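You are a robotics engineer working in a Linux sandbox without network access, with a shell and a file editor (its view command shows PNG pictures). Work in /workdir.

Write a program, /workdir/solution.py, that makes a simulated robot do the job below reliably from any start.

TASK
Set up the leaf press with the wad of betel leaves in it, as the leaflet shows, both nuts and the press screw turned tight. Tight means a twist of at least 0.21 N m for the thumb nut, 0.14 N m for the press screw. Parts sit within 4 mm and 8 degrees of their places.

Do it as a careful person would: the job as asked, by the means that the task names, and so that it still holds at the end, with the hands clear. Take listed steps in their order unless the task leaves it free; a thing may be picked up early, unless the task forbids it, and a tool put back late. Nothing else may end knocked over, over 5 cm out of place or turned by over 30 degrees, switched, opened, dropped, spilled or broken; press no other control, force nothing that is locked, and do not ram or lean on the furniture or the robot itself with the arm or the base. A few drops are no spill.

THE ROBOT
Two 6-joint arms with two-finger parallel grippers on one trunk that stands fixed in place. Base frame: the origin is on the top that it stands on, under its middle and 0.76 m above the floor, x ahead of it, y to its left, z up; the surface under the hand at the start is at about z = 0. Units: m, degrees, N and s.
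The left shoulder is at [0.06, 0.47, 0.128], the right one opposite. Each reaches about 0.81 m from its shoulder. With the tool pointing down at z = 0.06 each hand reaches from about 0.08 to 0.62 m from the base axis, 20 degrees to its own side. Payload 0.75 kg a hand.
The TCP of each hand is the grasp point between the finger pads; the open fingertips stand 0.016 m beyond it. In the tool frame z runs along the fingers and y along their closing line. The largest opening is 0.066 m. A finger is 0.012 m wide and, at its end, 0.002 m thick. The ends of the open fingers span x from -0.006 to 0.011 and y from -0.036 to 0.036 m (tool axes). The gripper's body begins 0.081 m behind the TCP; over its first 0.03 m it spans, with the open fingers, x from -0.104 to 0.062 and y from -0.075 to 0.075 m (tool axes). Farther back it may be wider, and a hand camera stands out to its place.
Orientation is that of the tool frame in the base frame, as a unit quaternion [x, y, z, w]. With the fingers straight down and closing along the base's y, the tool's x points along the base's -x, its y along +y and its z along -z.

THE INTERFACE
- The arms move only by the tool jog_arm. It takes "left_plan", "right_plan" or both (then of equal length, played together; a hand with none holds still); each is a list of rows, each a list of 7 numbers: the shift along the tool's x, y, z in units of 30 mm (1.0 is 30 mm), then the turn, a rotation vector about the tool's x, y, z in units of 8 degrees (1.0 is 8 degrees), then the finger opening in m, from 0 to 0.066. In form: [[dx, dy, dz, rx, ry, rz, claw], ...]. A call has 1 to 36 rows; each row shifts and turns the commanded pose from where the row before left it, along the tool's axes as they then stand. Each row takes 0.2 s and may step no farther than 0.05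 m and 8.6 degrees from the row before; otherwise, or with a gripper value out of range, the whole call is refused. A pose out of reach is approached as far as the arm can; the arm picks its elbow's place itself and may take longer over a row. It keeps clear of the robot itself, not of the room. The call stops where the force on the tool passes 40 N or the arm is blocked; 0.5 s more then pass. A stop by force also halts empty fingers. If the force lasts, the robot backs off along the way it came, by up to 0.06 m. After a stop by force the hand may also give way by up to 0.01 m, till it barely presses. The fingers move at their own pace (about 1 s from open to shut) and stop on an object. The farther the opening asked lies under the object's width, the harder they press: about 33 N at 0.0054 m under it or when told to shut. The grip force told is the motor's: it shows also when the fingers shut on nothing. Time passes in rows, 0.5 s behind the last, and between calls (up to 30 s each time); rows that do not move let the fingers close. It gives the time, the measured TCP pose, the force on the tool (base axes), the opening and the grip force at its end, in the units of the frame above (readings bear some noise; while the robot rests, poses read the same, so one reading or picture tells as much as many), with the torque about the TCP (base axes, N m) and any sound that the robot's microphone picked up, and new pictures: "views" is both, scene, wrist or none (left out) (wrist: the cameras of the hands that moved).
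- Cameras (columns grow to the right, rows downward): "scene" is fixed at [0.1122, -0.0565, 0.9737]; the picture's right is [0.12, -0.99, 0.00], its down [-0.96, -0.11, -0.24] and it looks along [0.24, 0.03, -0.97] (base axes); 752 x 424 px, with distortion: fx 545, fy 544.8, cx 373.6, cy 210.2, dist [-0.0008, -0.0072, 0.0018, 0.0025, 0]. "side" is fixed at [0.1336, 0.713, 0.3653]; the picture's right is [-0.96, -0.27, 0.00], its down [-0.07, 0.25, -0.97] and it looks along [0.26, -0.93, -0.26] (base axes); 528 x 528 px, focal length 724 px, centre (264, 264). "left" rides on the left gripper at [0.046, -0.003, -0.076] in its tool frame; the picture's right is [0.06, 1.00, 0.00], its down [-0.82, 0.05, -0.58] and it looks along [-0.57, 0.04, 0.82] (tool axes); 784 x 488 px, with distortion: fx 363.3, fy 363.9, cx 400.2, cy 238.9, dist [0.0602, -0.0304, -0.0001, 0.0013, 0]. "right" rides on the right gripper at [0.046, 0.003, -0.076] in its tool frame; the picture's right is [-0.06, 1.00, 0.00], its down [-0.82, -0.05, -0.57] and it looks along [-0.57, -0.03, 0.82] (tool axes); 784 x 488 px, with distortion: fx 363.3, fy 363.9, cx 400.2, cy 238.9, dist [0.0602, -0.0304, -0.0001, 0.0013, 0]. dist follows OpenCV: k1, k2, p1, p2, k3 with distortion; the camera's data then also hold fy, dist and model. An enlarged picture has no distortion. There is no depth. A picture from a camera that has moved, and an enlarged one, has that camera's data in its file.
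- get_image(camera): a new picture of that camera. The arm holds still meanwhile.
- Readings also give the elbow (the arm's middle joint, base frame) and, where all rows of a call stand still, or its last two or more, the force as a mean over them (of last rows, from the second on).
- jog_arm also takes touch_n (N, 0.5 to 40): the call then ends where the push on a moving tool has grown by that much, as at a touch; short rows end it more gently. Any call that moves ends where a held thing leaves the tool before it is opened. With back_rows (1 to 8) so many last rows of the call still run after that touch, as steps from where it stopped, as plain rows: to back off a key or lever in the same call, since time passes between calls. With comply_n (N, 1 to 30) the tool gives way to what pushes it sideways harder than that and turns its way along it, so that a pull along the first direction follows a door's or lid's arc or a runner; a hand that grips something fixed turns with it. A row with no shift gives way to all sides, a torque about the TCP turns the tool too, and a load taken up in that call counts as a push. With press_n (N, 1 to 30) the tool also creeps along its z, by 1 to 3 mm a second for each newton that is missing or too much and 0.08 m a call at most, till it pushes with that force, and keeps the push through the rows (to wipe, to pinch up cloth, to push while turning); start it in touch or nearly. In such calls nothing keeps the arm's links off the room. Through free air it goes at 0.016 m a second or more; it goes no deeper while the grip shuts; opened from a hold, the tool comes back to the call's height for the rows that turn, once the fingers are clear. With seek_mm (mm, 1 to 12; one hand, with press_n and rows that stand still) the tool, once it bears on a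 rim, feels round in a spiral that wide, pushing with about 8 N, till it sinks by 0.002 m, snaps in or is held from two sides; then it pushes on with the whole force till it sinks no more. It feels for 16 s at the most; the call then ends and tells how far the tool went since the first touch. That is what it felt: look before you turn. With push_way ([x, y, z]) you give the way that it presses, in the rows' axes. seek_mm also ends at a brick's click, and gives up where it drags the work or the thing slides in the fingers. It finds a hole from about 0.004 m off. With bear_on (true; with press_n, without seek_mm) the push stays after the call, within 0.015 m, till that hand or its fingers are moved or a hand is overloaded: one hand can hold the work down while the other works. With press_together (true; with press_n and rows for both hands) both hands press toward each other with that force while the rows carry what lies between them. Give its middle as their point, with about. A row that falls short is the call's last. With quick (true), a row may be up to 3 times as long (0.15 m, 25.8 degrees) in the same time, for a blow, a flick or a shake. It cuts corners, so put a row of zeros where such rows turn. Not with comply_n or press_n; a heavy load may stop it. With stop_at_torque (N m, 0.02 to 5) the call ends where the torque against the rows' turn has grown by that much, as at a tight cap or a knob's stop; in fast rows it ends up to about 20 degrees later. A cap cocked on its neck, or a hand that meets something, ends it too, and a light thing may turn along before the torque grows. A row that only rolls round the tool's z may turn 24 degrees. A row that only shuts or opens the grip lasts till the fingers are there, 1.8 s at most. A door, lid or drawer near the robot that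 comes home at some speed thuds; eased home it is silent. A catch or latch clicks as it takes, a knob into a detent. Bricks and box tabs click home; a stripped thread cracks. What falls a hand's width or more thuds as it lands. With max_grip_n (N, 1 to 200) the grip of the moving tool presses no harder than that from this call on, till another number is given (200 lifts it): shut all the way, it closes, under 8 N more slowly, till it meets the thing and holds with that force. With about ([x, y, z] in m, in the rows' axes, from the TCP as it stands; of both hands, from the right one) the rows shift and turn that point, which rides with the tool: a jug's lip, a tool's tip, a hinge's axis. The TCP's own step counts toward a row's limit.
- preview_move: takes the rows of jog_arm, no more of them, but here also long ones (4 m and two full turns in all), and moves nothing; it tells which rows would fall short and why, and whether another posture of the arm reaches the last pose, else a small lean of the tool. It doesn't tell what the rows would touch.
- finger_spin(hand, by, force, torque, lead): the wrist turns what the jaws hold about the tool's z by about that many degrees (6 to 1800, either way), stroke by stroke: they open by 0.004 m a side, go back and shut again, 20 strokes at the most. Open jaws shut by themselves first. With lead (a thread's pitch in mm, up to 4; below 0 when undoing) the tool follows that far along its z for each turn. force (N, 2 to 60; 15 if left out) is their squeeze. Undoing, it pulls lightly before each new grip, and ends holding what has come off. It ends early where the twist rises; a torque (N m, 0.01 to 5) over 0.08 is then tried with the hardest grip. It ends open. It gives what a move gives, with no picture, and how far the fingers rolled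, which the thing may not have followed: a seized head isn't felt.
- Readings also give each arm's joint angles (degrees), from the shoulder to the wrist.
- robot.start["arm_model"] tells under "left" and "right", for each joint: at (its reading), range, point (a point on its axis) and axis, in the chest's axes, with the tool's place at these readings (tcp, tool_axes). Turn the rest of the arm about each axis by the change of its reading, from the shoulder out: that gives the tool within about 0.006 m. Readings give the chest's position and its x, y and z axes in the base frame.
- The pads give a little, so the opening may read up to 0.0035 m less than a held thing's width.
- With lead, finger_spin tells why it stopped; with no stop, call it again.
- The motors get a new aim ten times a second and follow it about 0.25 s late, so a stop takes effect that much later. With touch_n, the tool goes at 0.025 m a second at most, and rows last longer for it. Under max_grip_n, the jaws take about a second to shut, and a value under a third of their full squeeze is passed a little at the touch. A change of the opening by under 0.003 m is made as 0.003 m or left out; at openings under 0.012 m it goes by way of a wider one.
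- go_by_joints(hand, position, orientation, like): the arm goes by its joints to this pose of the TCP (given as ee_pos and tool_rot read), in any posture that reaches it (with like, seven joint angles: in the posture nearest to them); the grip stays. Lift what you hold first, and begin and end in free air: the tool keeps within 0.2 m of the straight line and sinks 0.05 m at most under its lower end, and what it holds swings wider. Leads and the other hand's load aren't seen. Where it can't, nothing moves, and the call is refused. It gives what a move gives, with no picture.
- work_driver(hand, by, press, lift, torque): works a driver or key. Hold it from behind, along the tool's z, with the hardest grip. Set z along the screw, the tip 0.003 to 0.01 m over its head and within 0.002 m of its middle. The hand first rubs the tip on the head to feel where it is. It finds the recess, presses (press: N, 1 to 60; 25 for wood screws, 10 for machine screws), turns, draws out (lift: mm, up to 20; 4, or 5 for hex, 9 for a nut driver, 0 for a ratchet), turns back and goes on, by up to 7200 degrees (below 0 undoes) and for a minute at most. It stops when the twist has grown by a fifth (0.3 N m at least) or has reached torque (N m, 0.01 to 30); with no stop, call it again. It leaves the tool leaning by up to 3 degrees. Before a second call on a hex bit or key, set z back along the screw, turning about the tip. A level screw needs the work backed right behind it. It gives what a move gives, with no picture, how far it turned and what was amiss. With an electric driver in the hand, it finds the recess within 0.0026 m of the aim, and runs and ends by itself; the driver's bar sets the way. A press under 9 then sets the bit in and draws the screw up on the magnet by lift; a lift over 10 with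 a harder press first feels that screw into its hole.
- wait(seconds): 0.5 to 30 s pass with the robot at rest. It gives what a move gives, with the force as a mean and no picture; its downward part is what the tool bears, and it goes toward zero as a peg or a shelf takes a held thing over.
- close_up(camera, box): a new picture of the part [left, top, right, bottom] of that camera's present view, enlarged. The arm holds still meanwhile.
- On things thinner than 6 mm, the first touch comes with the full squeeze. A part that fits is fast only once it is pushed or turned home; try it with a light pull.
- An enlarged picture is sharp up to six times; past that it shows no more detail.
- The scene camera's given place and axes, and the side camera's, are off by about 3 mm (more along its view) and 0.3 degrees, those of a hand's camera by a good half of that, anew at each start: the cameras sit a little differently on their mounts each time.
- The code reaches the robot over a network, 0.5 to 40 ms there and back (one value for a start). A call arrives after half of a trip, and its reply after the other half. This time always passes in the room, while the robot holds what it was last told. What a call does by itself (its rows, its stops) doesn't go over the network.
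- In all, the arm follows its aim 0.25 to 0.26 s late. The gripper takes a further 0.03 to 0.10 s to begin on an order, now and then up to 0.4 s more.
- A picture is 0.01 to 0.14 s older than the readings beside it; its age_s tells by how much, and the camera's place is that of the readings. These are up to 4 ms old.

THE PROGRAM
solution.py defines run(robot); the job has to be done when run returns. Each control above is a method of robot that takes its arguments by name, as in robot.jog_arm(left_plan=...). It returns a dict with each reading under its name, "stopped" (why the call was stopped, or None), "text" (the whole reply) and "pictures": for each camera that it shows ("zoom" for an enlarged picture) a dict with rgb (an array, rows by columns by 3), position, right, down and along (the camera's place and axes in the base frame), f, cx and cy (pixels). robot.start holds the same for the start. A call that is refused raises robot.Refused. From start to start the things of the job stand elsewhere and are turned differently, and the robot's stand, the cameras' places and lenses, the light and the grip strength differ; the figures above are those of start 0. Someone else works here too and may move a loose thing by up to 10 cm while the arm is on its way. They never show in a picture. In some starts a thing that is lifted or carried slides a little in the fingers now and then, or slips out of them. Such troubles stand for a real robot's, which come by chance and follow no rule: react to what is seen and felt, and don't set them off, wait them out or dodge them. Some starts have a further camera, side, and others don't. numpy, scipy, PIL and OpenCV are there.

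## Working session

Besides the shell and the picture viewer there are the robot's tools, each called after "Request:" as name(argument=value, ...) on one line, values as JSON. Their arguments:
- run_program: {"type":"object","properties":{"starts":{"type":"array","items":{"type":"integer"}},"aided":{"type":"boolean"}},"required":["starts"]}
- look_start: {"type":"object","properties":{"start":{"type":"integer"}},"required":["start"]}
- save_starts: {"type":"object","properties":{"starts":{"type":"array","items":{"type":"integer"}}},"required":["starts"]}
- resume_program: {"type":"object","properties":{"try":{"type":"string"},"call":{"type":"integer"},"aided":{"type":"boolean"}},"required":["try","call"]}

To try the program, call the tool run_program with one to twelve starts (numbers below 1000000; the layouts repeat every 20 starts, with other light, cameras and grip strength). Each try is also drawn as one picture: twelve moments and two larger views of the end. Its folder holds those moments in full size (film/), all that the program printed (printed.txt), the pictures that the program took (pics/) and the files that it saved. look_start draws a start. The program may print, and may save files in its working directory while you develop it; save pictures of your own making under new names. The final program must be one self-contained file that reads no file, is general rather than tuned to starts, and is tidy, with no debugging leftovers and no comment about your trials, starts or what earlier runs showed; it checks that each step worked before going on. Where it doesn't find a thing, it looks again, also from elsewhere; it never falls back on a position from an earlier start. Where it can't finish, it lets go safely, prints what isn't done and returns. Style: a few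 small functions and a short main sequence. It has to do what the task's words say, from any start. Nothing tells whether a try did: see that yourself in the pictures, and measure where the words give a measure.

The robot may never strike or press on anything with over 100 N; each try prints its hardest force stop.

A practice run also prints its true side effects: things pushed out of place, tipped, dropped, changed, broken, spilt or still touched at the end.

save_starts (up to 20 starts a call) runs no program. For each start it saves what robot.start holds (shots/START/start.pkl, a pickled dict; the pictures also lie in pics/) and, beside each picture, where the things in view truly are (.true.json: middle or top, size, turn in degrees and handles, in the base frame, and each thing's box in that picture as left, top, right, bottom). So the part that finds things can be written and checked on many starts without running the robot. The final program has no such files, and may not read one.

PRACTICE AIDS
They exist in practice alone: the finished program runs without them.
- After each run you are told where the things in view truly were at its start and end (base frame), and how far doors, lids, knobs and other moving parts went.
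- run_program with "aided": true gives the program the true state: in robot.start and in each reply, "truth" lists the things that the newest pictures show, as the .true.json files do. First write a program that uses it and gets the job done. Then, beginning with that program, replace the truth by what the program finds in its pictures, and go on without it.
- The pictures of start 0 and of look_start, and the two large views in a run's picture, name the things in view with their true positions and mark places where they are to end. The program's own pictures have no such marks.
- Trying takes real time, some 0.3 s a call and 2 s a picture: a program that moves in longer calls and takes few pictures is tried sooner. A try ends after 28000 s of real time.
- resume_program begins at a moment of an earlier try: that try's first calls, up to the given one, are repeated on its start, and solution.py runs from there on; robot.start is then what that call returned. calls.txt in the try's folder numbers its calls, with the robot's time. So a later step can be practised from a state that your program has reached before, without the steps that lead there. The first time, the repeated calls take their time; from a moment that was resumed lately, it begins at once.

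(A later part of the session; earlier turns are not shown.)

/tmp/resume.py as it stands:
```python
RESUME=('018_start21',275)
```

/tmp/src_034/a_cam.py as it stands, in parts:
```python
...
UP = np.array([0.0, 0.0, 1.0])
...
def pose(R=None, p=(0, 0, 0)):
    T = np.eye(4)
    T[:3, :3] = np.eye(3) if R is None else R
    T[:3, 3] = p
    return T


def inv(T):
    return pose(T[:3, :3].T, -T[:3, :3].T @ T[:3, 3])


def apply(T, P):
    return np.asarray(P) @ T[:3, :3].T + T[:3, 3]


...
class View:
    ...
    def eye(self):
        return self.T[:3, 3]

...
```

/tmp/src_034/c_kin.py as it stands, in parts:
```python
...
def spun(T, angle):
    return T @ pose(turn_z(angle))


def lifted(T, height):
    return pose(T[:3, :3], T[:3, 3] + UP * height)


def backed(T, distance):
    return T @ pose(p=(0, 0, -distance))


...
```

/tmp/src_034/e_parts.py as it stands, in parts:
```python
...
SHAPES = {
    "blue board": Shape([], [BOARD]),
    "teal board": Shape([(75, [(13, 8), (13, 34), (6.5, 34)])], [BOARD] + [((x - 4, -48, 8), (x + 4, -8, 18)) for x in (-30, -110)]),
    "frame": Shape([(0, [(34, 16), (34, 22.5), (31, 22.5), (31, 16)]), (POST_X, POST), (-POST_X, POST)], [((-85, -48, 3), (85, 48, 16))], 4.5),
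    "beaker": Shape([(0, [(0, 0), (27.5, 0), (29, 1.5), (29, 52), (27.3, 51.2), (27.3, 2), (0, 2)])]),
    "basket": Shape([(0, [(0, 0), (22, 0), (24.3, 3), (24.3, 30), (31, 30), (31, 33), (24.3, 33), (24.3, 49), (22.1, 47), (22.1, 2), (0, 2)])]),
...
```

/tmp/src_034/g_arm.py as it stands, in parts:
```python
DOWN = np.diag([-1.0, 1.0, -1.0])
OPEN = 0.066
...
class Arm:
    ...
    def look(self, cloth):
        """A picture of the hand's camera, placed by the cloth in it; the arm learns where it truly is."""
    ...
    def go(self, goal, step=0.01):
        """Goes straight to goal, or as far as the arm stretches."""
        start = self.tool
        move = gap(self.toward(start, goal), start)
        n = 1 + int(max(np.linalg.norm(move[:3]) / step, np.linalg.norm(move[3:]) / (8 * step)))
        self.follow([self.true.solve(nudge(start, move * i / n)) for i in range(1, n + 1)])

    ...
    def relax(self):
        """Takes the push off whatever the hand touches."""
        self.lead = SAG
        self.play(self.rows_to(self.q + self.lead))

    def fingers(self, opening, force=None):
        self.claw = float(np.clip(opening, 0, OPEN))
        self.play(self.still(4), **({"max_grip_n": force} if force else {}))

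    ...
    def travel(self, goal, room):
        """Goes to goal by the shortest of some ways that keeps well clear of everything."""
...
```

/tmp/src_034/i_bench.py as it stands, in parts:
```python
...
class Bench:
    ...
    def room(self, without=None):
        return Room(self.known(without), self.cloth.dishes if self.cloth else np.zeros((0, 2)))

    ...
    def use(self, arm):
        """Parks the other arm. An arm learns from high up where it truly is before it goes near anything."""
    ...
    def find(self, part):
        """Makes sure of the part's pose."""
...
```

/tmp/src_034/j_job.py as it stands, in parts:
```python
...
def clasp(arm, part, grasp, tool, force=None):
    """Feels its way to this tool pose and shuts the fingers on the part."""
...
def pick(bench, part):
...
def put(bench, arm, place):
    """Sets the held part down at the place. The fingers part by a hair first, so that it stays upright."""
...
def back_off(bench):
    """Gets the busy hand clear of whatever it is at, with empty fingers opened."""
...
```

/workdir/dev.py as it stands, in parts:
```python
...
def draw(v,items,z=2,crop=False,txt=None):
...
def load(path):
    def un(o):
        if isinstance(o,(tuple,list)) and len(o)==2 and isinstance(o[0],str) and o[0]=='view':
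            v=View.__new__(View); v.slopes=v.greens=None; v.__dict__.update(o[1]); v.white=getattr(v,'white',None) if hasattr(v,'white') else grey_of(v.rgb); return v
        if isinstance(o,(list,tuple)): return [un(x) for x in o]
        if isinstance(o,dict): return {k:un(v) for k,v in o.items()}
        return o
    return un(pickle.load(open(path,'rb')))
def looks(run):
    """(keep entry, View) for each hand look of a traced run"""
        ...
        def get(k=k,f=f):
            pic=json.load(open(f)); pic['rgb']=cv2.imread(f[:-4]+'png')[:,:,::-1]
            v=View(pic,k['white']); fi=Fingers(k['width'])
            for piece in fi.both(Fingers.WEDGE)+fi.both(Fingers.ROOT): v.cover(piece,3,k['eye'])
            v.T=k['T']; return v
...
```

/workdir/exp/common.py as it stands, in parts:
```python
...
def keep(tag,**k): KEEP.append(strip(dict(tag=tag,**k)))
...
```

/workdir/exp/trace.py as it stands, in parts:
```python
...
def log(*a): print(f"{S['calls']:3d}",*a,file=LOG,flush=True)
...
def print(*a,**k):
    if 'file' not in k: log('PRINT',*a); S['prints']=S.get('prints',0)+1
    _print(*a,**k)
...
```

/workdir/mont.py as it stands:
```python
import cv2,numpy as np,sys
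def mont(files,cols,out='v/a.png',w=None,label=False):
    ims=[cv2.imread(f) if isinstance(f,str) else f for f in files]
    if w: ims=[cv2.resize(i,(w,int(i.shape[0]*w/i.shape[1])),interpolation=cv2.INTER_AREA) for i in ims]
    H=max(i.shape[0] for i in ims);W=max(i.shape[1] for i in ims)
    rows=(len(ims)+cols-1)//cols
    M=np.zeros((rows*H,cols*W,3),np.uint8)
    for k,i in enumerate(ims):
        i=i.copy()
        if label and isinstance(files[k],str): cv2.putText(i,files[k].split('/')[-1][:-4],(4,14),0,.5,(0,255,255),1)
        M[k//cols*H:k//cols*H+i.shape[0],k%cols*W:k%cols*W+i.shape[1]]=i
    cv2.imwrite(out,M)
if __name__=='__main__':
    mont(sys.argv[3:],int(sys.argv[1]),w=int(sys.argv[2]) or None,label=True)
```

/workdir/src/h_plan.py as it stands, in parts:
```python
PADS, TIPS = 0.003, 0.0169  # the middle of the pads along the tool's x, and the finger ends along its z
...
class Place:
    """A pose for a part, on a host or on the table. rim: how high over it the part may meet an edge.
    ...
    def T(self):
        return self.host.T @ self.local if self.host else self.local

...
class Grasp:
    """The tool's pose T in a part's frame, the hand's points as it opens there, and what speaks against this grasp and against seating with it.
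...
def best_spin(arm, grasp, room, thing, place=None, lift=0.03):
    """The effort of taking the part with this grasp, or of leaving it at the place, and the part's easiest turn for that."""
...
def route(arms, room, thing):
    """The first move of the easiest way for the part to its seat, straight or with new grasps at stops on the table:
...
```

View /workdir/v/a.png

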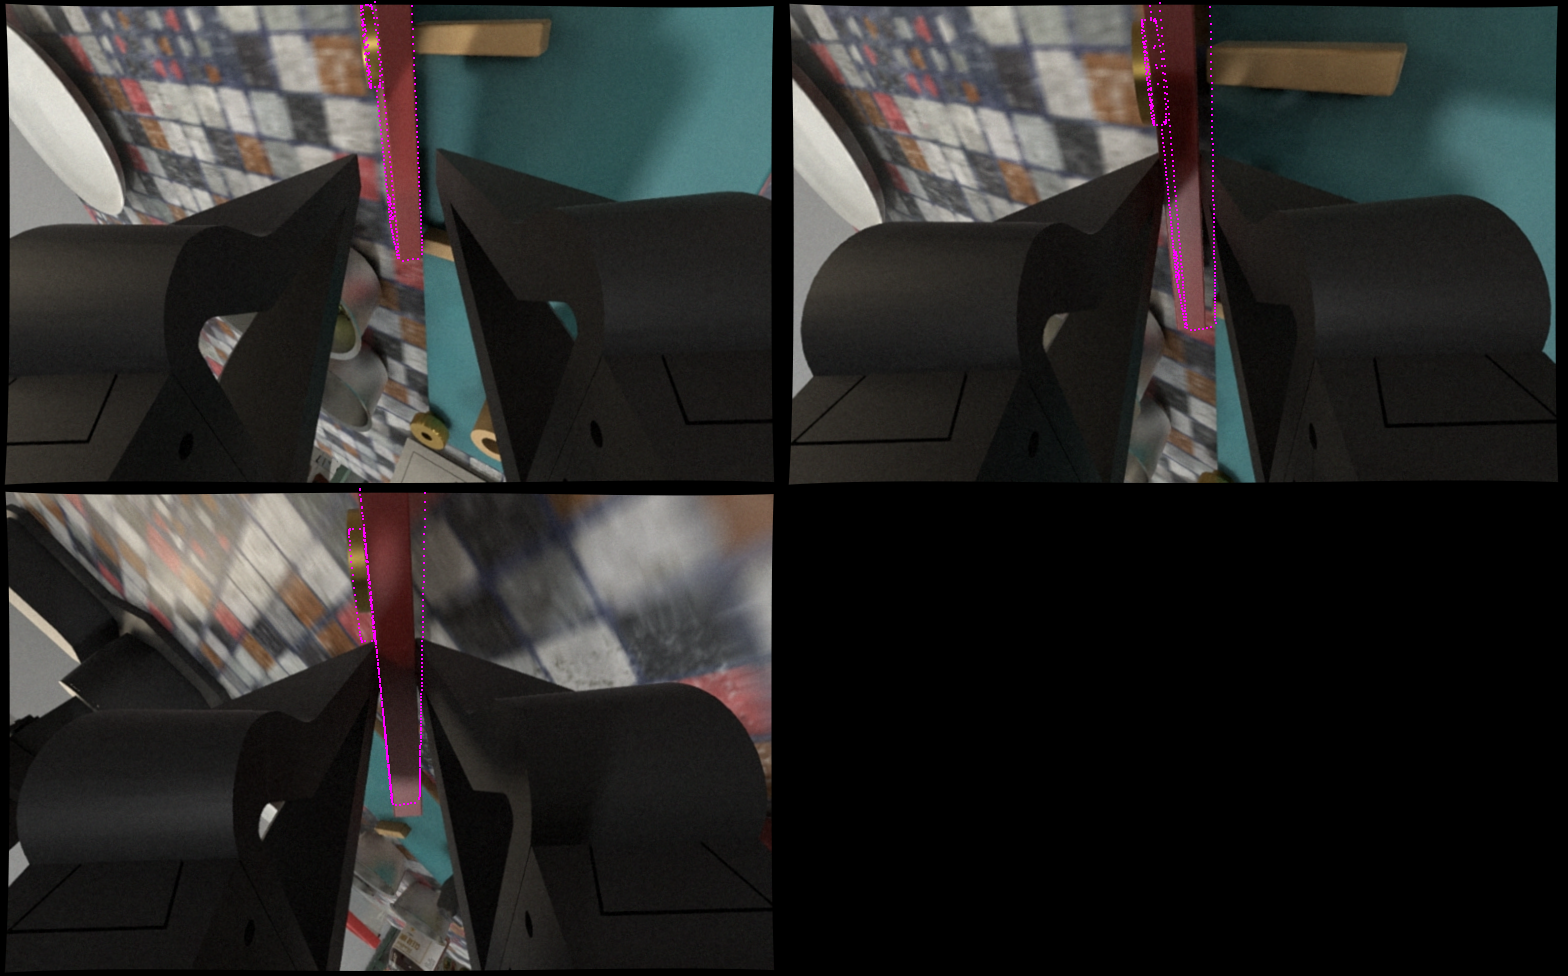

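```bash
cd /workdir && W=250 ./lg 034_start91 128 240 | grep -v "travel\|fingers look_at" | head -90
```

```text
129   look l sits learnt [0.0 0.2 -0.4][0.0 0.1 0.0] | wad [349, 40, 60] y20 t82
132   look l look_at learnt [0.1 0.4 0.2][0.1 0.0 -0.0] | wad [349, 40, 60] y20 t82
132    fit sits wad 0.17/1.00 [-2.7 1.2 -0.6][0.0 -0.0 -0.0] 1
132  sits wad True
132 === MOUNT piston t 201 cpu 78s
134   look l look_at learnt [0.3 0.1 0.5][0.0 -0.1 -0.1] | piston [472, 281, 30] y-90 t0
136   look l look_at learnt [0.5 -0.5 0.2][-0.0 -0.1 -0.0] | piston [472, 281, 30] y-90 t0
136  inspect piston 0.58 0.58 0.58 0.24 best [469.0 274.1 8.0] t0 y-0 lost: []
136  route piston left lean 0 h32 SEAT 0.4s
138   look l approach learnt [0.1 0.3 -0.2][-0.0 0.0 0.1] | piston [472, 281, 30] y-90 t0
138    fit approach piston 0.62/1.00 [0.1 -0.1 -0.8][0.2 -0.2 0.0] 1
145   ease left -0.7 [0.5 0.0 0.7][-0.1 0.1 0.2] 28.5/2.3/2 22.7/0.4/3 16.8/1.6/3 10.8/0.7/2 5.1/0.4/2 1.5/0.5/3 -0.7/0.5/2
147   fingers clasp 0 -> 15.1 8.9 [-0.6 0.3 0.4][-0.0 0.3 -0.0]
148   look l check_hand learnt [0.0 0.1 -0.4][0.0 0.0 -0.0] | piston [471, 281, 30] y-90 t0
148    fit check_hand piston 0.58/0.68 [-0.4 -0.8 0.0][-0.3 -0.1 0.0] 1
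149    ! jog_arm {} {'stopped': 'stopped in row 7 (left hand): the held thing left the tool; the commanded pose is now the measured one'}
149 PRINT Trying again: the piston left the fingers.
151   fingers back_off 10 -> 10.1 0.1 [0.6 0.1 0.0][-0.0 -0.2 -0.1]
155   look l look_at learnt [-0.1 -0.3 0.1][-0.0 -0.0 -0.0] | piston [469, 284, 30] y-97 t0
157   look l look_at learnt [0.3 -0.2 -0.1][-0.0 -0.0 0.0] | piston [469, 284, 30] y-97 t0
157  inspect piston 0.58 0.58 0.58 0.18 best [466.5 277.4 8.1] t0 y-1 lost: []
157  route piston left lean 0 h32 SEAT 0.4s
159   look l approach learnt [-0.1 0.1 0.1][0.0 0.0 0.0] | piston [469, 284, 30] y-97 t0
159    fit approach piston 0.65/1.00 [-0.1 -0.2 -1.4][0.3 -0.1 0.0] 1
171   ease left -1.1 [2.0 -0.9 1.1][-0.3 -0.6 0.2] 27.5/0.9/2 23.4/1.0/2 17.8/1.6/3 12.2/0.3/2 5.7/0.7/3 0.9/1.6/2 5.7/0.6/-4 2.5/1.5/2 0.6/1.5/2 4.1/2.6/-4 2.7/1.9/3 -1.1/2.2/2
173   fingers clasp 0 -> 15.1 8.8 [0.4 0.4 0.4][0.2 -0.0 -0.1]
174   look l check_hand learnt [0.0 0.1 0.0][0.0 0.0 0.0] | piston [467, 285, 30] y-96 t0
174    fit slid piston 0.51/0.63 [-0.9 -2.1 0.7][-0.6 0.1 -0.0] 6
174    fit check_hand piston 0.50/0.62 [-0.8 -2.1 0.0][-0.4 -0.3 -0.0] 1
175  route piston left lean 0 h30 SEAT 0.0s
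177   look l check_hand learnt [-0.8 0.4 -0.4][0.2 0.1 -0.0] | piston [349, 35, 135] y-155 t1
177    fit check_hand piston 0.52/0.63 [0.0 0.1 0.0][-0.6 -0.0 0.0] 1
177    sight [-0.2 -0.3 0.0][-0.0 0.0 -0.1] 
179   ease left 0.6 [-0.6 0.2 -0.6][0.1 -0.1 0.0] 7.3/1.8/2 0.6/0.6/2
180   look l check_hand learnt [0.2 0.0 0.3][-0.0 -0.0 0.1] | piston [351, 34, 122] y-154 t0
180    fit check_hand piston 0.48/0.62 [0.0 -0.0 0.0][-0.1 -0.1 0.0] 1
180    sight [-0.1 0.2 0.0][-0.0 0.0 -0.1] 
184   ease left 0.8 [0.3 0.3 -0.8][-0.0 0.1 0.1] 4.1/2.1/2 0.6/1.8/3 4.2/1.2/-4 0.8/0.5/2
186   ease left 1.0 [1.0 0.7 -1.0][0.0 -0.0 0.2] 2.2/0.4/3 1.0/1.2/2
189   ease left 15.5 [-1.4 0.5 -15.5][0.5 0.5 0.1] 24.3/1.0/3 18.0/0.8/4 15.5/1.5/11
191   fingers put 19 -> 18.3 0.0 [1.3 0.9 0.1][0.3 -0.4 0.1]
192   fingers put 25 -> 25.2 0.1 [-0.0 0.1 -2.0][0.1 0.0 -0.1]
194   look l sits learnt [0.1 0.0 -0.1][0.0 -0.0 0.0] | piston [351, 34, 97] y-155 t0
197   look l look_at learnt [0.2 -0.0 0.5][-0.1 -0.0 -0.0] | piston [351, 34, 97] y-155 t0
197    fit sits piston 0.37/1.00 [-0.9 -1.1 14.7][-2.0 7.3 0.3] 1
197  sits piston False
199   look l look_at learnt [0.2 -0.0 0.2][-0.0 -0.0 -0.0] | piston [351, 34, 97] y-155 t0
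201   look l look_at learnt [-0.4 0.3 -0.6][0.2 0.1 -0.1] | piston [351, 34, 97] y-155 t0
201    fit confirm nut 0.58/0.90 [-1.3 -5.1 1.2][-8.0 1.6 0.3] 1
201    fit confirm nut 0.45/0.54 [-0.7 -5.0 1.6][-8.1 -1.3 0.4] 1
201  inspect piston 0.58 0.20 0.16 0.16 best [347.5 27.4 75.4] t0 y91 lost: []
201  route piston left lean 0 h32 SEAT 0.4s
203   look l approach learnt [0.2 0.0 -0.1][-0.0 -0.0 0.1] | piston [351, 34, 97] y-155 t0
203    fit approach piston 0.62/0.95 [-0.1 0.1 -1.1][0.1 -0.1 0.0] 1
215   ease left -2.9 [1.7 -3.0 2.9][-0.8 -0.6 -0.2] 25.7/0.3/3 17.6/0.9/3 11.8/0.3/3 5.2/1.0/1 5.1/1.3/2 0.3/1.4/0 1.6/2.3/-3 1.0/2.5/3 3.5/0.9/-5 4.0/1.2/2 2.2/1.8/4 -2.9/3.5/0
217   fingers clasp 0 -> 15.8 8.3 [0.3 0.1 -0.4][0.1 -0.1 -0.0]
218   look l check_hand learnt [0.3 -0.0 -0.0][-0.0 -0.0 -0.0] | piston [351, 38, 98] y-158 t4
218    fit slid piston 0.62/0.69 [-1.8 -1.9 0.4][-2.7 -0.2 0.0] 6
218    fit check_hand piston 0.57/0.70 [-1.7 -2.1 0.0][-2.2 -0.4 -0.0] 1
219  route piston left lean 2 h28 SEAT 0.0s
221   look l check_hand learnt [-0.2 -0.2 0.0][-0.0 0.0 0.0] | piston [352, 37, 135] y-160 t1
221    fit confirm basket 0.63/0.60 [-0.4 1.2 0.0][-0.0 -0.0 0.0] 1
221    sight [-0.4 1.0 0.0][-0.0 0.0 -0.2] 
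224   ease left 0.6 [0.1 -0.2 -0.6][0.0 0.1 -0.2] 3.0/1.8/2 1.6/0.5/3 0.6/0.2/3
225   look l check_hand learnt [0.0 0.2 0.2][0.0 0.0 -0.0] | piston [350, 36, 123] y-160 t0
225    fit check_hand piston 0.61/0.63 [0.0 -0.0 -0.0][0.1 0.0 -0.0] 1
225    sight [-0.0 0.1 -0.0][-0.0 0.0 -0.0] 
231   ease left 0.4 [-0.1 0.2 -0.4][0.2 0.0 0.1] 3.4/1.4/2 3.1/0.9/2 -2.0/2.0/-1 8.0/2.4/-4 1.4/2.4/2 0.4/0.2/2
233   ease left -2.1 [-0.4 -0.1 2.1][-0.1 -0.2 0.3] 3.2/0.5/2 -2.1/0.4/2
237   ease left 15.0 [-0.3 1.7 -15.0][0.6 0.2 -0.0] 20.1/0.9/3 16.8/1.3/4 15.6/1.0/6 15.0/1.7/9
239   fingers put 19 -> 18.3 0.1 [-0.4 0.8 -0.3][0.2 -0.0 0.0]
240   fingers put 25 -> 25.2 0.0 [2.0 -0.3 -0.0][-0.1 -0.5 -0.1]
```

```bash
cd /workdir && W=250 ./lg 034_start91 95 132 | grep -v "fingers look_at"; cat > t_v.py <<'E'
from dev import *
run=sys.argv[1]; kind=sys.argv[2]
L={k['call']:(k,g) for k,g in looks(run)}
ims=[]
for c in map(int,sys.argv[3:]):
    k,g=L[c]; v=g()
    if k['held']: items=[(SHAPES[k['held'][0]],v.T@inv(k['eye'])@k['held'][1])]
    else: items=[(SHAPES[kind],T) for a,T in k['things'] if a==kind]
    z=float(os.environ.get('Z',1))
    try: ims.append(draw(v,items,z=z,txt=str(c),crop=int(os.environ.get('CROP',0))))
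    except Exception as e: ims.append(draw(v,[],z=z,txt=str(c)))
mont(ims,int(os.environ.get('N',2)))
E
```

```text
 95   look l look_at learnt [-0.1 -0.0 0.4][-0.1 -0.0 -0.0] | basket [351, 34, 63] y-107 t0
 95    fit sits basket 0.58/1.00 [0.6 0.7 -0.1][-0.6 0.4 0.8] 1
 95  sits basket True
 95 === MOUNT wad t 151 cpu 63s
 96   travel l look_at [444.8 247.9 91.1] tilt 0 miss [0.8 0.6 1.9][0.2 -0.2 -0.0]
 97   look l look_at learnt [0.4 0.4 0.1][0.1 -0.0 -0.1] | wad [403, 227, 17] y67 t0
 98   travel l look_at [397.7 272.4 91.1] tilt 0 miss [0.5 -1.4 -0.2][0.2 0.1 0.2]
 99   look l look_at learnt [0.4 -0.8 0.1][-0.1 -0.1 -0.0] | wad [403, 227, 17] y67 t0
 99  inspect wad 0.37 0.37 0.37 0.33 best [399.1 220.6 8.0] t0 y-0 lost: []
 99  route wad left lean 0 h8 SEAT 0.3s
100   travel l approach [398.9 217.6 67.4] tilt 0 miss [0.3 0.1 -0.8][0.2 0.1 -0.2]
101   look l approach learnt [0.0 0.1 -0.2][0.0 0.0 0.0] | wad [403, 227, 17] y67 t0
101    fit approach wad 0.36/1.00 [0.7 -1.0 -3.4][-0.0 0.0 -0.2] 1
108   ease left -0.0 [0.8 0.0 0.0][-0.1 -0.1 -0.1] 29.7/0.7/3 23.9/0.7/2 17.1/1.3/2 10.4/0.2/2 5.6/0.5/3 2.0/0.6/3 -0.0/0.8/2
110   fingers clasp 0 -> 32.1 3.2 [-0.8 -0.5 0.1][-0.1 0.1 0.2]
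111   look l check_hand learnt [0.2 0.2 -0.2][0.0 0.0 0.0] | wad [401, 227, 17] y66 t0
111    fit slid wad 0.30/0.85 [-4.4 -1.9 5.9][0.0 -0.0 0.0] 2
111    fit check_hand wad 0.27/0.73 [-0.7 -2.9 0.0][-0.0 -0.0 0.0] 1
112  route wad left lean 0 h7 SEAT 0.0s
113   travel l lower [345.6 24.5 140.0] tilt 0 miss [-1.7 -2.4 0.2][-0.5 0.4 -0.3]
114   look l check_hand learnt [-0.9 0.1 0.0][0.1 0.1 0.0] | wad [352, 36, 124] y28 t1
114    fit check_hand wad 0.40/0.73 [0.8 0.5 0.0][-0.0 -0.0 0.0] 1
114    sight [0.3 0.5 0.0][-0.0 0.0 0.1] 
117   ease left -0.7 [0.3 -0.1 0.7][-0.1 0.1 -0.2] 10.0/1.2/2 2.5/0.7/2 -0.7/0.3/3
118   look l check_hand learnt [0.1 -0.0 0.3][-0.0 -0.0 -0.0] | wad [351, 34, 108] y28 t0
118    fit check_hand wad 0.39/0.74 [0.1 0.1 0.0][-0.0 -0.0 0.0] 1
118    sight [-0.2 0.1 0.0][-0.0 0.0 0.1] 
122   ease left -1.4 [-0.8 0.0 1.4][0.0 0.1 -0.2] 4.2/1.0/2 1.9/0.8/1 2.0/0.8/1 -1.4/0.8/3
124   ease left -1.2 [0.1 -1.2 1.2][-0.6 -0.3 -0.1] 2.0/0.8/4 -1.2/1.2/-0
124   ease left 0.1 [0.1 -1.2 -0.1][-0.6 -0.3 -0.1] 
126   fingers put 35 -> 35.1 0.1 [0.0 -1.0 0.3][-0.2 -0.1 0.0]
127   fingers put 42 -> 42.0 0.1 [0.0 0.0 0.2][-0.0 -0.0 -0.0]
129   look l sits learnt [0.0 0.2 -0.4][0.0 0.1 0.0] | wad [349, 40, 60] y20 t82
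130   travel l look_at [384.6 41.5 166.5] tilt 17 miss [-0.4 -0.4 4.8][-0.6 0.0 0.0]
132   look l look_at learnt [0.1 0.4 0.2][0.1 0.0 -0.0] | wad [349, 40, 60] y20 t82
132    fit sits wad 0.17/1.00 [-2.7 1.2 -0.6][0.0 -0.0 -0.0] 1
132  sits wad True
132 === MOUNT piston t 201 cpu 78s
```

```bash
cd /workdir && ./py t_v.py 034_start91 wad 111 118 129 132
```

```text
(no output)
```

View /workdir/v/a.png

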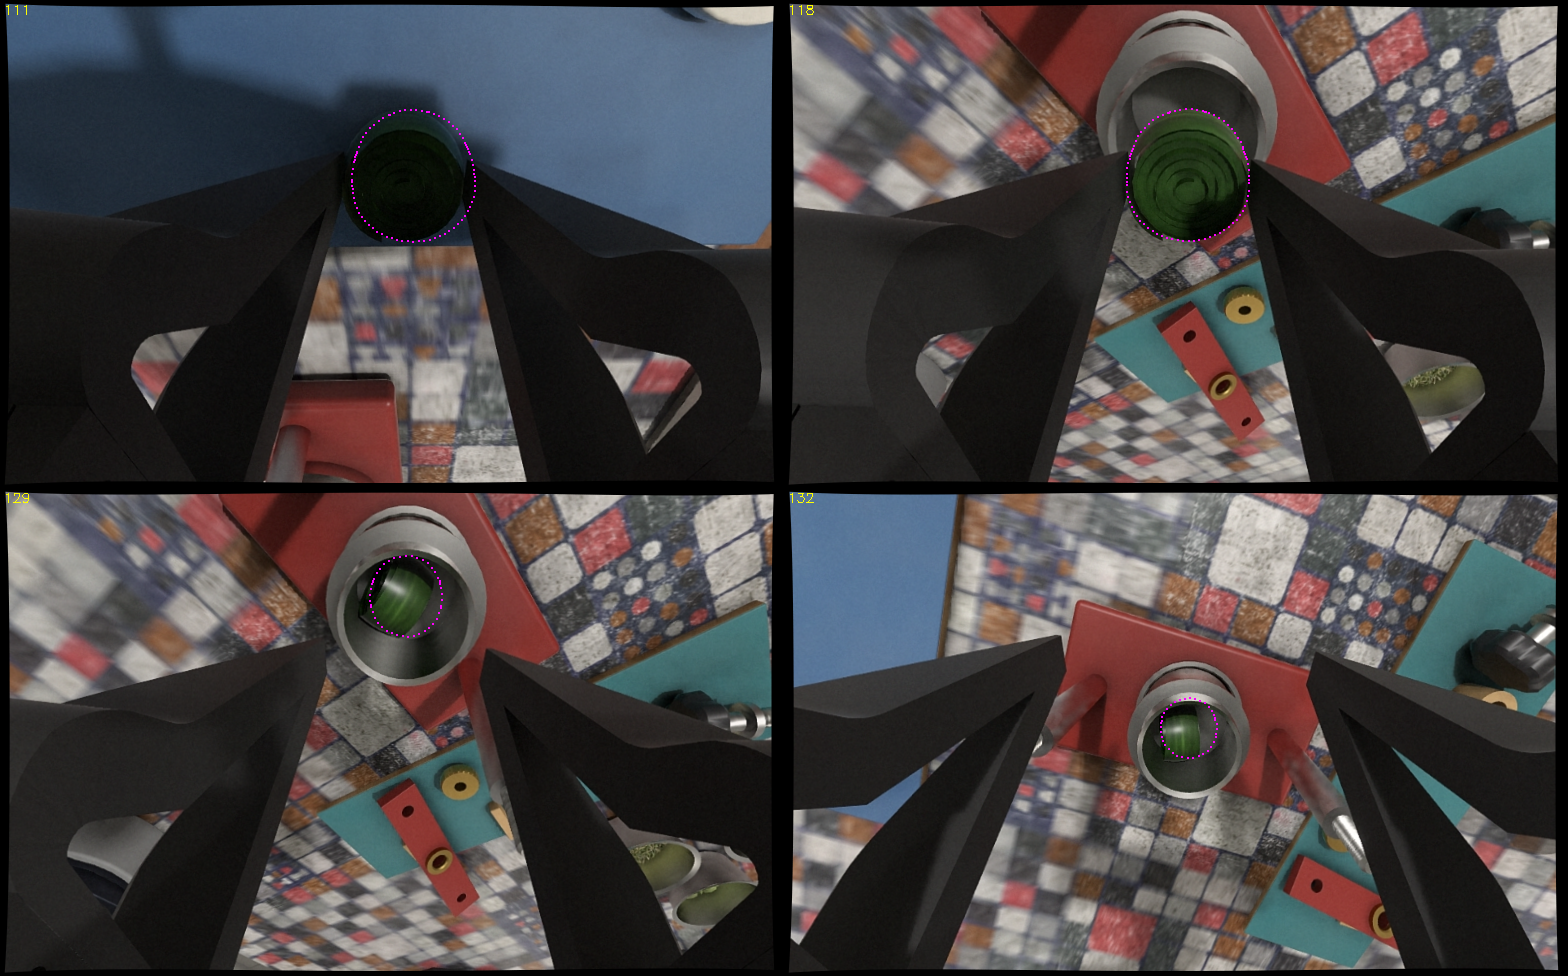

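```bash
cd /workdir && for f in runs/0*/log.txt; do awk -v f=$(basename $(dirname $f)) '/MOUNT wad/{m=1} /MOUNT piston/{m=0} m&&/check_hand .*\| wad/{h=$NF} m&&/fingers put/{o=o" "$4">"$6 $8 $9 $10} m&&/fingers clasp/{o="w"$6" f"$7} m&&/look . sits/{print f, "held",h, o, "->", $(NF-4),$(NF-3),$(NF-2),$NF}' $f; done | cut -c1-170
```

```text
025_start20 held t0 w31.9 f4.2 -> [329, -37, 59] t140
025_start22 held t0 w32.3 f3.5 -> [343, -63, 51] t0
025_start26 held t0 w32.1 f3.5 -> [301, 61, 51] t0
025_start26 held t0 w32.1 f3.5 -> [301, 61, 51] t0
025_start33 held t0 w32.2 f3.2 -> [279, -48, 51] t0
025_start37 held t0 w32.1 f3.6 -> [302, -53, 51] t0
025_start37 held t0 w32.1 f3.6 -> [302, -53, 51] t0
025_start37 held t0 w32.1 f3.6 -> [302, -53, 51] t0
032_start49 held t1 w32.8 f0.9 36>35.9[0.1-0.20.2][-0.2 42>42.9[0.0-0.20.1][0.0 -> [259, -100, 51] t0
032_start50 held t0 w32.6 f1.7 36>35.5[0.9-0.50.6][-0.1 42>41.5[-0.2-0.3-0.1][0.0 -> [358, 52, 51] t0
032_start51 held t0 w32.6 f2.6 36>36.7[0.51.20.1][0.2 43>43.6[-0.2-0.10.1][0.0 -> [351, 34, 51] t0
032_start54 held t0 w32.9 f1.7 36>35.9[0.10.40.1][0.1 42>41.9[-0.40.3-0.0][0.1 -> [279, 16, 51] t0
032_start57 held t0 w32.4 f3.1 36>35.4[0.40.30.2][0.2 42>41.4[0.3-0.3-0.1][-0.2 -> [301, -53, 51] t0
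033_start55 held t1 w32.8 f1.6 36>36.7[-0.30.70.1][0.4 43>42.8[-0.1-0.01.1][0.0 -> [291, 24, 51] t0
033_start58 held t0 w33.0 f1.5 37>36.8[1.7-0.2-0.0][0.0 43>42.9[-0.70.80.2][0.3 -> [248, 50, 51] t0
033_start59 held t0 w32.8 f1.2 36>35.9[-0.50.50.1][0.1 42>42.9[0.30.12.8][0.1 -> [251, -61, 51] t0
033_start71 held t0 w32.2 f3.5 36>35.2[0.3-0.80.9][0.0 42>41.4[0.1-0.10.0][-0.0 -> [346, 33, 51] t0
033_start72 held t0 w32.2 f2.8 36>35.2[1.91.21.3][0.2 42>41.1[-0.1-0.30.2][-0.2 -> [323, 64, 51] t0
033_start77 held t0 w32.9 f1.4 36>35.9[0.10.31.1][0.1 42>42.2[0.3-0.90.4][-0.2 -> [296, -51, 51] t0
034_start44 held t1 w32.8 f2.1 36>36.7[0.30.7-0.2][0.3 43>43.6[0.0-1.0-0.1][-0.2 -> [266, -38, 51] t0
034_start47 held t0 w32.3 f2.2 36>35.3[-0.30.5-2.2][-0.1 42>41.3[-0.10.20.7][0.0 -> [291, -10, 51] t0
034_start78 held t0 w32.4 f3.0 36>36.2[0.20.1-0.0][0.1 43>42.4[0.10.1-0.0][0.0 -> [253, 55, 51] t0
034_start91 held t0 w32.1 f3.2 35>35.1[0.0-1.00.3][-0.2 42>42.0[0.00.00.2][-0.0 -> [349, 40, 60] t82
034_start92 held t1 w32.8 f1.4 36>36.7[0.2-0.2-0.1][-0.0 43>42.8[0.10.0-0.0][0.0 -> [325, 57, 51] t0
034_start97 held t0 w32.6 f1.7 36>35.5[0.1-0.10.0][-0.2 42>41.5[-0.0-0.10.1][0.0 -> [293, -49, 51] t0
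```

```bash
cd /workdir && W=200 ./lg 025_start20 122 260 | grep -v "travel\|fingers look_at\|sight\|check_hand\|approach" | head -70; grep -o "'wad.*" /dev/null; python3 - <<'E'
import pickle
K=pickle.load(open('/workdir/runs/025_start20/keep.pkl','rb'))
print([(k['call'],round(t['centre'][2]*1000),round(t.get('tilt',0))) for k in K for t in k['truth'] if 'wad' in t['name'] and 130<k['call']<270])
K=pickle.load(open('/workdir/runs/034_start91/keep.pkl','rb'))
print([(k['call'],[round(v*1000) for v in t['centre']],round(t.get('tilt',0))) for k in K for t in k['truth'] if 'wad' in t['name'] and 125<k['call']][::8])
print([t for t in K[20]['truth'] if 'wad' in t['name']])
E
```

```text
122   ease left -1.2 [-1.3 0.1 1.2][-0.1 0.2 -0.1] 8.9/0.4/2 2.4/0.7/0 -1.2/1.3/1
131   ease left 0.8 [-0.4 0.1 -0.8][0.1 -0.0 -0.2] 3.7/0.7/1 -0.1/1.3/2 5.6/0.9/-4 -0.0/1.1/2 6.8/0.7/-3 2.0/0.6/3 1.4/0.2/2 0.8/0.4/4
133   ease left -2.7 [0.5 -0.5 2.7][-0.3 -0.2 0.2] 3.2/1.0/2 -2.7/0.7/-0
135   fingers let_go 42 -> 41.8 0.0 [0.1 0.1 0.1][-0.0 0.0 -0.0]
137   look l sits learnt [0.0 -0.2 -0.2][-0.0 -0.0 0.0] | wad [329, -37, 59] y146 t140
139   look l look_at learnt [-0.7 0.5 -0.7][0.2 0.0 -0.1] | wad [329, -37, 59] y146 t140
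139    fit sits wad 0.32/0.74 [2.2 -1.3 2.8][0.0 -0.0 0.1] 
139  sits wad True
139 === MOUNT piston t 185 cpu 50s
141   look l look_at learnt [0.3 -0.6 0.8][-0.2 -0.1 0.1] | piston [474, 84, 27] y63 t16
143   look l look_at learnt [0.1 0.3 -0.0][0.0 0.0 0.1] | piston [474, 84, 27] y63 t16
143  inspect piston 0.60 0.60 0.60 0.14 best [477.7 80.4 4.7] t16 y-1 lost: []
143  route piston left lean 15 h33 SEAT 0.3s
145 PRINT Trying again: the piston isn't where it was.
147   fingers back_off 42 -> 41.8 0.1 [-0.3 0.2 2.8][-0.0 0.0 0.1]
150   look l look_at learnt [0.1 -0.2 -0.3][0.0 -0.0 0.1] | piston [501, 33, 22] y59 t0
152   look l look_at learnt [-0.3 0.0 0.2][-0.0 0.0 -0.1] | piston [501, 33, 22] y59 t0
152  inspect piston 0.19 0.19 0.17 0.15 best [503.7 68.6 6.2] t26 y2 lost: ['piston']
160    search survey frame 0.38 0.13 0.12 0.09 best [328.1 -48.3 0.0] t0 y123 
162   look l look_at learnt [0.5 0.3 0.3][-0.0 -0.0 0.1] | piston [501, 33, 22] y59 t0
164   look l look_at learnt [-0.7 -0.0 -0.1][0.0 0.1 -0.0] | piston [501, 33, 22] y59 t0
164  inspect piston 0.54 0.54 0.54 0.16 best [505.1 23.0 -0.3] t0 y-1 lost: []
164  route piston left lean 15 h33 SEAT 0.2s
178   ease left -1.2 [1.4 0.4 1.5][-0.0 -0.2 0.1] 27.8/2.6/2 23.7/2.9/-1 14.6/2.5/3 10.7/1.7/-1 -1.0/3.9/1 8.2/1.3/-3 3.2/1.2/2 -3.7/3.8/-0 3.7/2.0/0 8.3/5.1/1 3.4/1.7/0 -1.2/1.7/2
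180   fingers clasp 0 -> 15.2 8.8 [-0.2 -0.1 -1.9][0.0 -0.0 0.0]
182  route piston left lean 14 h33 SEAT 0.0s
184    fit confirm basket 0.54/0.46 [0.1 4.1 -0.0][0.0 -0.0 -0.0] 
188   ease left 0.6 [0.9 1.3 -0.6][0.3 -0.2 0.1] 3.6/2.9/2 1.4/1.5/2 5.4/0.1/-4 0.6/1.6/2
194   ease left 0.8 [-0.5 -0.2 -0.8][0.0 0.1 0.5] 3.4/0.1/2 2.6/1.4/1 -1.1/1.7/-0 4.8/1.6/-3 0.8/0.6/2
198   ease left -0.2 [0.5 0.6 0.2][0.1 0.2 -0.1] 2.6/0.7/2 2.2/0.9/3 2.0/0.7/2 -0.2/0.8/3
204   ease left 4.3 [0.1 2.0 -4.3][0.3 0.4 0.5] 23.9/0.7/3 18.4/2.4/2 12.2/1.4/2 5.3/0.4/3 4.9/1.4/5 4.3/2.0/7
206   fingers let_go 25 -> 25.1 0.0 [0.6 -0.1 -0.8][-0.2 -0.2 0.0]
208   look l sits learnt [0.0 0.0 -0.6][0.1 0.1 0.1] | piston [325, -38, 82] y57 t0
210   look l look_at learnt [0.1 -0.1 -0.0][-0.1 0.1 0.0] | piston [325, -38, 82] y57 t0
210    fit confirm frame 0.40/0.69 [0.4 4.1 -0.1][-0.0 -0.0 -0.3] 
210    fit sits piston 0.47/0.63 [-0.8 -5.8 0.6][-0.3 0.5 -0.0] 
210  sits piston False
212   look l look_at learnt [-0.1 0.2 0.1][0.1 -0.1 -0.1] | piston [325, -38, 82] y57 t0
214   look l look_at learnt [0.1 -0.3 -0.2][-0.1 -0.0 0.1] | piston [325, -38, 82] y57 t0
214  inspect piston 0.38 0.37 0.20 0.12 best [329.1 -46.7 59.8] t0 y122 lost: []
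215   look l sits learnt [0.3 -0.4 0.1][-0.1 -0.1 -0.0] | piston [325, -38, 82] y57 t0
217   look l look_at learnt [-0.3 0.0 -0.3][0.0 0.1 0.0] | piston [325, -38, 82] y57 t0
217    fit sits piston 0.46/0.73 [-1.5 -6.0 0.0][-0.2 0.5 -0.0] 
217  sits piston False
217  route piston right lean 0 h32 SEAT 0.4s
220   look r look_at learnt [3.5 -10.4 0.1][-1.0 0.7 0.1] | piston [325, -38, 82] y57 t0
229   ease left -1.6 [0.7 0.5 1.6][0.2 0.0 -0.2] 29.5/0.9/-0 20.7/2.6/3 12.4/1.8/2 8.4/0.3/3 2.6/1.4/2 1.8/1.3/0 -1.6/0.9/0
231   fingers clasp 0 -> 15.2 8.5 [0.7 1.5 0.6][0.5 -0.3 -0.1]
233  route piston right lean 1 h31 SEAT 0.0s
235    fit confirm basket 0.58/0.58 [-2.2 -5.1 -0.0][0.0 -0.0 -0.1] 
240   ease left -2.5 [0.8 0.6 2.5][0.4 -0.3 0.0] 4.7/1.8/1 2.2/1.6/2 1.4/0.3/2 1.2/1.4/-1 -2.5/1.0/-1
245   ease left 0.6 [-0.2 -0.5 -0.6][-0.2 0.1 -0.2] 3.5/2.1/1 0.9/1.6/1 9.2/0.2/-4 0.6/0.6/2
247   ease left -0.0 [-0.9 0.1 0.0][0.1 0.1 0.2] 1.2/1.5/1 -0.0/0.9/2
253   ease left 3.9 [-1.9 -1.4 -3.9][-0.5 0.6 0.2] 24.7/1.5/2 19.2/1.2/3 13.0/1.4/3 6.3/1.0/2 4.6/1.5/7 3.9/2.4/10
255   fingers let_go 25 -> 25.1 0.1 [-0.1 -1.4 0.0][-0.4 0.1 0.1]
257   look r sits learnt [0.2 -0.0 -0.1][0.0 -0.0 -0.0] | piston [326, -36, 82] y60 t0
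259   look r look_at learnt [-0.1 0.1 -0.1][0.0 0.0 -0.1] | piston [326, -36, 82] y60 t0
259    fit sits piston 0.53/0.69 [2.1 1.7 1.2][0.0 0.1 -0.1] 
259  sits piston True
259 === MOUNT crossbar t 340 cpu 84s
[(137, 59, 140), (139, 59, 140), (141, 59, 140), (143, 59, 140), (145, 59, 140), (150, 59, 140), (152, 59, 140), (162, 59, 140), (164, 59, 140), (166, 59, 140), (181, 59, 140), (184, 59, 140), (189, 59, 140), (208, 51, 180), (210, 51, 180), (212, 51, 180), (214, 51, 180), (215, 51, 180), (217, 51, 180), (220, 51, 180), (222, 51, 180), (232, 51, 180), (235, 51, 180), (241, 51, 180), (257, 51, 180), (259, 51, 180), (261, 51, 180), (263, 51, 180), (265, 51, 180)]
[(129, [349, 40, 60], 82), (159, [349, 40, 60], 82), (203, [349, 40, 59], 90), (251, [348, 41, 59], 90), (295, [348, 41, 59], 90), (333, [348, 41, 59], 90), (380, [349, 40, 59], 90), (418, [348, 40, 59], 90), (456, [349, 41, 59], 90), (501, [348, 41, 59], 90), (539, [348, 41, 59], 90), (585, [348, 41, 59], 90), (622, [349, 41, 59], 90), (664, [349, 39, 59], 90), (702, [349, 38, 59], 90), (742, [349, 38, 59], 90), (786, [349, 37, 59], 90), (824, [348, 37, 59], 90), (863, [348, 37, 59], 90), (908, [349, 38, 59], 90)]
[{'name': 'betel leaf wad', 'centre': [0.401, 0.227, 0.017], 'size': [0.034, 0.033, 0.018], 'yaw': 66.0, 'tilt': 0, 'foot_top_z': [0.008, 0.026]}]
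```

```bash
cd /workdir && cat rs; cat > exp/wad.py <<'E'
S['cap']=3000; S['pcap']=40
def wad_truth():
    t=[t for t in S['truth'] if 'wad' in t['name']]
    return (np.array(t[0]['centre']),t[0].get('tilt',0),t[0]['yaw']) if t else None
def mount(bench,wad):
    S['part']=wad
    bench.find(wad); arm=bench.busy; c,_,_=wad_truth(); off=wad.T[:3,3]-c; home=wad.T.copy(); home[:3,:3]=np.eye(3)
    home=pose(None,apply(bench.boards[0].T,(0,0,0))*(1,1,0)+UP*home[2,3])
    rng=np.random.default_rng(1)
    V=[(7.5,'hair'),(7.5,'wide'),(12,'hair'),(12,'wide'),(7.5,'free'),(12,'free')]
    for i in range(54):
        ends,how=V[i%len(V)]
        try:
            grasp=Grasp('wad',pose(DOWN,(0,0,ends/1000))@pose(p=(-PADS,0,-TIPS)),.033,.048)
            spin=best_spin(arm,grasp,bench.room(wad),wad)[1]+rng.uniform(-.5,.5)
            tool=spun(wad.T,spin)@grasp.T; arm.claw=.05
            arm.travel(backed(tool,.02),bench.room())
            clasp(arm,wad,grasp,tool); got=(TIPS*-1+arm.tool[2,3]-wad.T[2,3])*1000; w=arm.width; f=arm.reply['left_finger_force']
            top=pose(tool[:3,:3],tool[:3,3]-wad.T[:3,3]+home[:3,3]+UP*.062)
            arm.go(lifted(arm.tool,.05)); arm.go(lifted(top,.008)); arm.go(top)
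            arm.look(bench.cloth); a=wad_truth(); arm.relax()
            if how=='hair':
                for wider in (.0035,.0065): arm.fingers(arm.width+wider)
            else: arm.fingers(OPEN,200 if how=='free' else None)
            arm.look(bench.cloth); b=wad_truth()
            d=(b[0]-a[0])@arm.tool[:3,:3]*1000
            log('DROP',ends,how,f'ends {got:.1f} w{w*1000:.1f} f{f} h{a[0][2]*1000:.0f} t{a[1]:.0f} -> t{b[1]:.0f} dx {d[0]:.0f} dy {d[1]:.0f} z{b[0][2]*1000:.0f}')
            wad.T=pose(None,np.r_[(b[0]+off)[:2],home[2,3]+b[0][2]-.017])
            if 20<b[1]<160 or abs(b[0][2]-.017)>.002:
                for _ in range(4):
                    bench.find(wad)
                    if wad.T[2,2]>.9 and abs(wad.T[2,3]-home[2,3])<.003: break
                    wad.seat=Place(home); pick(bench,wad); a2,_,pl=route(bench.arms,bench.room(),wad); put(bench,a2,pl)
                bench.use(arm)
        except Trouble as e:
            print(e); back_off(bench)
            if arm.held: put(bench,arm,Place(home))
            bench.find(wad); bench.use(arm)
    raise SystemError
E
```

```text
#!/bin/bash
# usage: rs run call   (build for resume)
cd /workdir; echo "RESUME=('$1',$2)" > /tmp/resume.py; ./build.sh exp/trace.py /tmp/resume.py
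```

```bash
cd /workdir && sed -i 's#/tmp/resume.py$#/tmp/resume.py "${@:3}"#' rs && cat rs && ./rs 034_start91 95 exp/wad.py && sed -n 94,98p runs/034_start91/calls.txt | cut -c1-120
```

```text
#!/bin/bash
# usage: rs run call   (build for resume)
cd /workdir; echo "RESUME=('$1',$2)" > /tmp/resume.py; ./build.sh exp/trace.py /tmp/resume.py "${@:3}"
94 150.7 s jog_arm
95 150.7 s get_image
96 154.7 s jog_arm
97 154.7 s get_image
98 157.8 s jog_arm
```

Request:
resume_program(try="034_start91", call=95, aided=true)

```text
start 91: the program crashed; ended at 385 s after 195 calls; force stops 0; side effects: none; picture: runs/035_start91/film.png
truly, at the start (base frame, m): leaf press frame middle [0.35, 0.033, 0.072], turned -88.0 degrees; juice beaker middle [0.213, 0.254, 0.034], turned -66.0 degrees; strainer basket middle [0.33, 0.25, 0.033], turned -90.0 degrees; betel leaf wad middle [0.403, 0.227, 0.017], turned 67.0 degrees; piston middle [0.472, 0.281, 0.03], turned -90.0 degrees; crossbar middle [0.242, -0.158, 0.021], turned 78.0 degrees; thumb nut middle [0.35, -0.098, 0.015], turned -117.0 degrees; thumb nut middle [0.301, -0.101, 0.015], turned -94.0 degrees; press screw middle [0.464, -0.144, 0.029], turned -29.0 degrees; strainer board middle [0.355, 0.25, 0.004], turned -90.0 degrees; crossbar board middle [0.338, -0.134, 0.017], turned -94.0 degrees; fresh betel leaf middle [0.397, 0.416, 0.005], its own corners [[0.359, 0.455, 0.005], [0.345, 0.406, 0.006], [0.402, 0.39, 0.005], [0.416, 0.437, 0.004]], 100% lying open; steel cup of fennel seeds middle [0.38, -0.25, 0.02], turned -90.0 degrees; fresh betel leaf middle [0.321, 0.455, 0.005], its own corners [[0.297, 0.398, 0.004], [0.355, 0.404, 0.005], [0.325, 0.52, 0.004], [0.321, 0.52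, 0.004]], 100% lying open; steel thali middle [0.37, 0.46, 0.012], turned -90.0 degrees; leaflet middle [0.632, 0.012, 0.133], turned -89.0 degrees
truly, at the end (base frame, m): leaf press frame middle [0.35, 0.033, 0.072], turned -88.0 degrees; juice beaker middle [0.35, 0.034, 0.042], turned -106.0 degrees; strainer basket middle [0.351, 0.034, 0.063], turned -107.0 degrees; betel leaf wad middle [0.206, 0.088, 0.017], turned 46.0 degrees; piston middle [0.472, 0.281, 0.03], turned -90.0 degrees; crossbar middle [0.242, -0.158, 0.021], turned 78.0 degrees; thumb nut middle [0.35, -0.098, 0.015], turned -117.0 degrees; thumb nut middle [0.301, -0.101, 0.015], turned -94.0 degrees; press screw middle [0.464, -0.144, 0.029], turned -29.0 degrees; strainer board middle [0.355, 0.25, 0.004], turned -90.0 degrees; side plate middle [0.31, -0.535, 0.01], turned -90.0 degrees; crossbar board middle [0.338, -0.134, 0.017], turned -94.0 degrees; steel cup of cardamom pods middle [0.415, -0.335, 0.02], turned -90.0 degrees; fresh betel leaf middle [0.321, 0.455, 0.005], its own corners [[0.297, 0.398, 0.004], [0.355, 0.404, 0.005], [0.325, 0.52, 0.004], [0.321, 0.52, 0.004]], 100% lying open; fresh betel leaf middle [0.397, 0.416, 0.005], its own corners [[0.359, 0.455, 0.005], [0.345, 0.406, 0.006], [0.402, 0.39, 0.005], [0.416, 0.437, 0.004]], 100% lying open; steel cup of fennel seeds middle [0.38, -0.25, 0.02], turned -90.0 degrees
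Traceback (most recent call last):
  File "solution.py", line 1824, in run
    try: _run(robot)
         ~~~~^^^^^^^
  File "solution.py", line 1705, in run
    mount(bench, part)
    ~~~~~^^^^^^^^^^^^^
  File "solution.py", line 1864, in mount
    bench.find(wad)
    ~~~~~~~~~~^^^^^
  File "solution.py", line 1420, in find
    elif self.inspect(part, least=1 if count else 0.8):
         ~~~~~~~~~~~~^^^^^^^^^^^^^^^^^^^^^^^^^^^^^^^^^
  File "solution.py", line 1742, in g
    r=f(*a,**k)
  File "solution.py", line 1392, in inspect
    found = self.likely(part, results, least, 0.007)
  File "solution.py", line 1324, in likely
    and (not room or thing.at_seat(T) or room.bears(apply(T, thing.shape.points), slack))]
                     ~~~~~~~~~~~~~^^^
  File "solution.py", line 1082, in at_seat
    if self.seat.host.T is None:
       ^^^^^^^^^^^^^^^^
AttributeError: 'NoneType' object has no attribute 'T'
```

```bash
cd /workdir && grep "DROP\|PRINT" runs/035_start91/log.txt; tail -n 30 runs/035_start91/log.txt | cut -c1-200
```

```text
114 DROP 7.5 hair ends 7.8 w32.1 f3.6 h78 t0 -> t0 dx 7 dy -16 z17
128 DROP 7.5 wide ends 7.8 w31.9 f2.5 h78 t0 -> t0 dx 2 dy -2 z17
143 DROP 12 hair ends 11.4 w31.7 f3.9 h77 t1 -> t0 dx -4 dy -2 z17
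163 DROP 12 wide ends 12.7 w31.9 f3.8 h77 t0 -> t0 dx 3 dy 8 z17
177 DROP 7.5 free ends 7.7 w32.5 f1.3 h79 t1 -> t0 dx 0 dy -2 z17
191 DROP 12 free ends 12.6 w31.9 f3.4 h77 t0 -> t180 dx 7 dy -43 z17
207 DROP 7.5 hair ends 7.8 w31.7 f3.9 h78 t180 -> t180 dx -13 dy -12 z17
221 DROP 7.5 wide ends 7.5 w31.7 f3.3 h78 t180 -> t180 dx 4 dy 21 z17
236 DROP 12 hair ends 11.1 w32.1 f3.4 h78 t180 -> t180 dx 14 dy 34 z17
253 DROP 12 wide ends 12.4 w31.7 f3.7 h78 t180 -> t90 dx 21 dy 36 z25
287   fingers look_at 66 -> 65.9 0.0 [0.3 -1.1 0.1][-0.3 0.2 -0.0]
288   look l look_at learnt [-0.9 -0.4 0.6][-0.1 0.1 0.0] | wad [206, 88, 17] y46 t90
289   travel l look_at [187.6 128.0 97.9] tilt 0 miss [0.2 -2.9 0.8][-0.1 0.5 -0.1]
290   look l look_at learnt [0.3 -0.3 0.3][-0.1 -0.1 0.0] | wad [206, 88, 17] y46 t90
290 Traceback (most recent call last):
  File "solution.py", line 1824, in run
    try: _run(robot)
         ~~~~^^^^^^^
  File "solution.py", line 1705, in run
    mount(bench, part)
    ~~~~~^^^^^^^^^^^^^
  File "solution.py", line 1864, in mount
    bench.find(wad)
    ~~~~~~~~~~^^^^^
  File "solution.py", line 1420, in find
    elif self.inspect(part, least=1 if count else 0.8):
         ~~~~~~~~~~~~^^^^^^^^^^^^^^^^^^^^^^^^^^^^^^^^^
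  File "solution.py", line 1742, in g
    r=f(*a,**k)
  File "solution.py", line 1392, in inspect
    found = self.likely(part, results, least, 0.007)
  File "solution.py", line 1324, in likely
    and (not room or thing.at_seat(T) or room.bears(apply(T, thing.shape.points), slack))]
                     ~~~~~~~~~~~~~^^^
  File "solution.py", line 1082, in at_seat
    if self.seat.host.T is None:
       ^^^^^^^^^^^^^^^^
AttributeError: 'NoneType' object has no attribute 'T'

290 END cpu 40s mem 262
```

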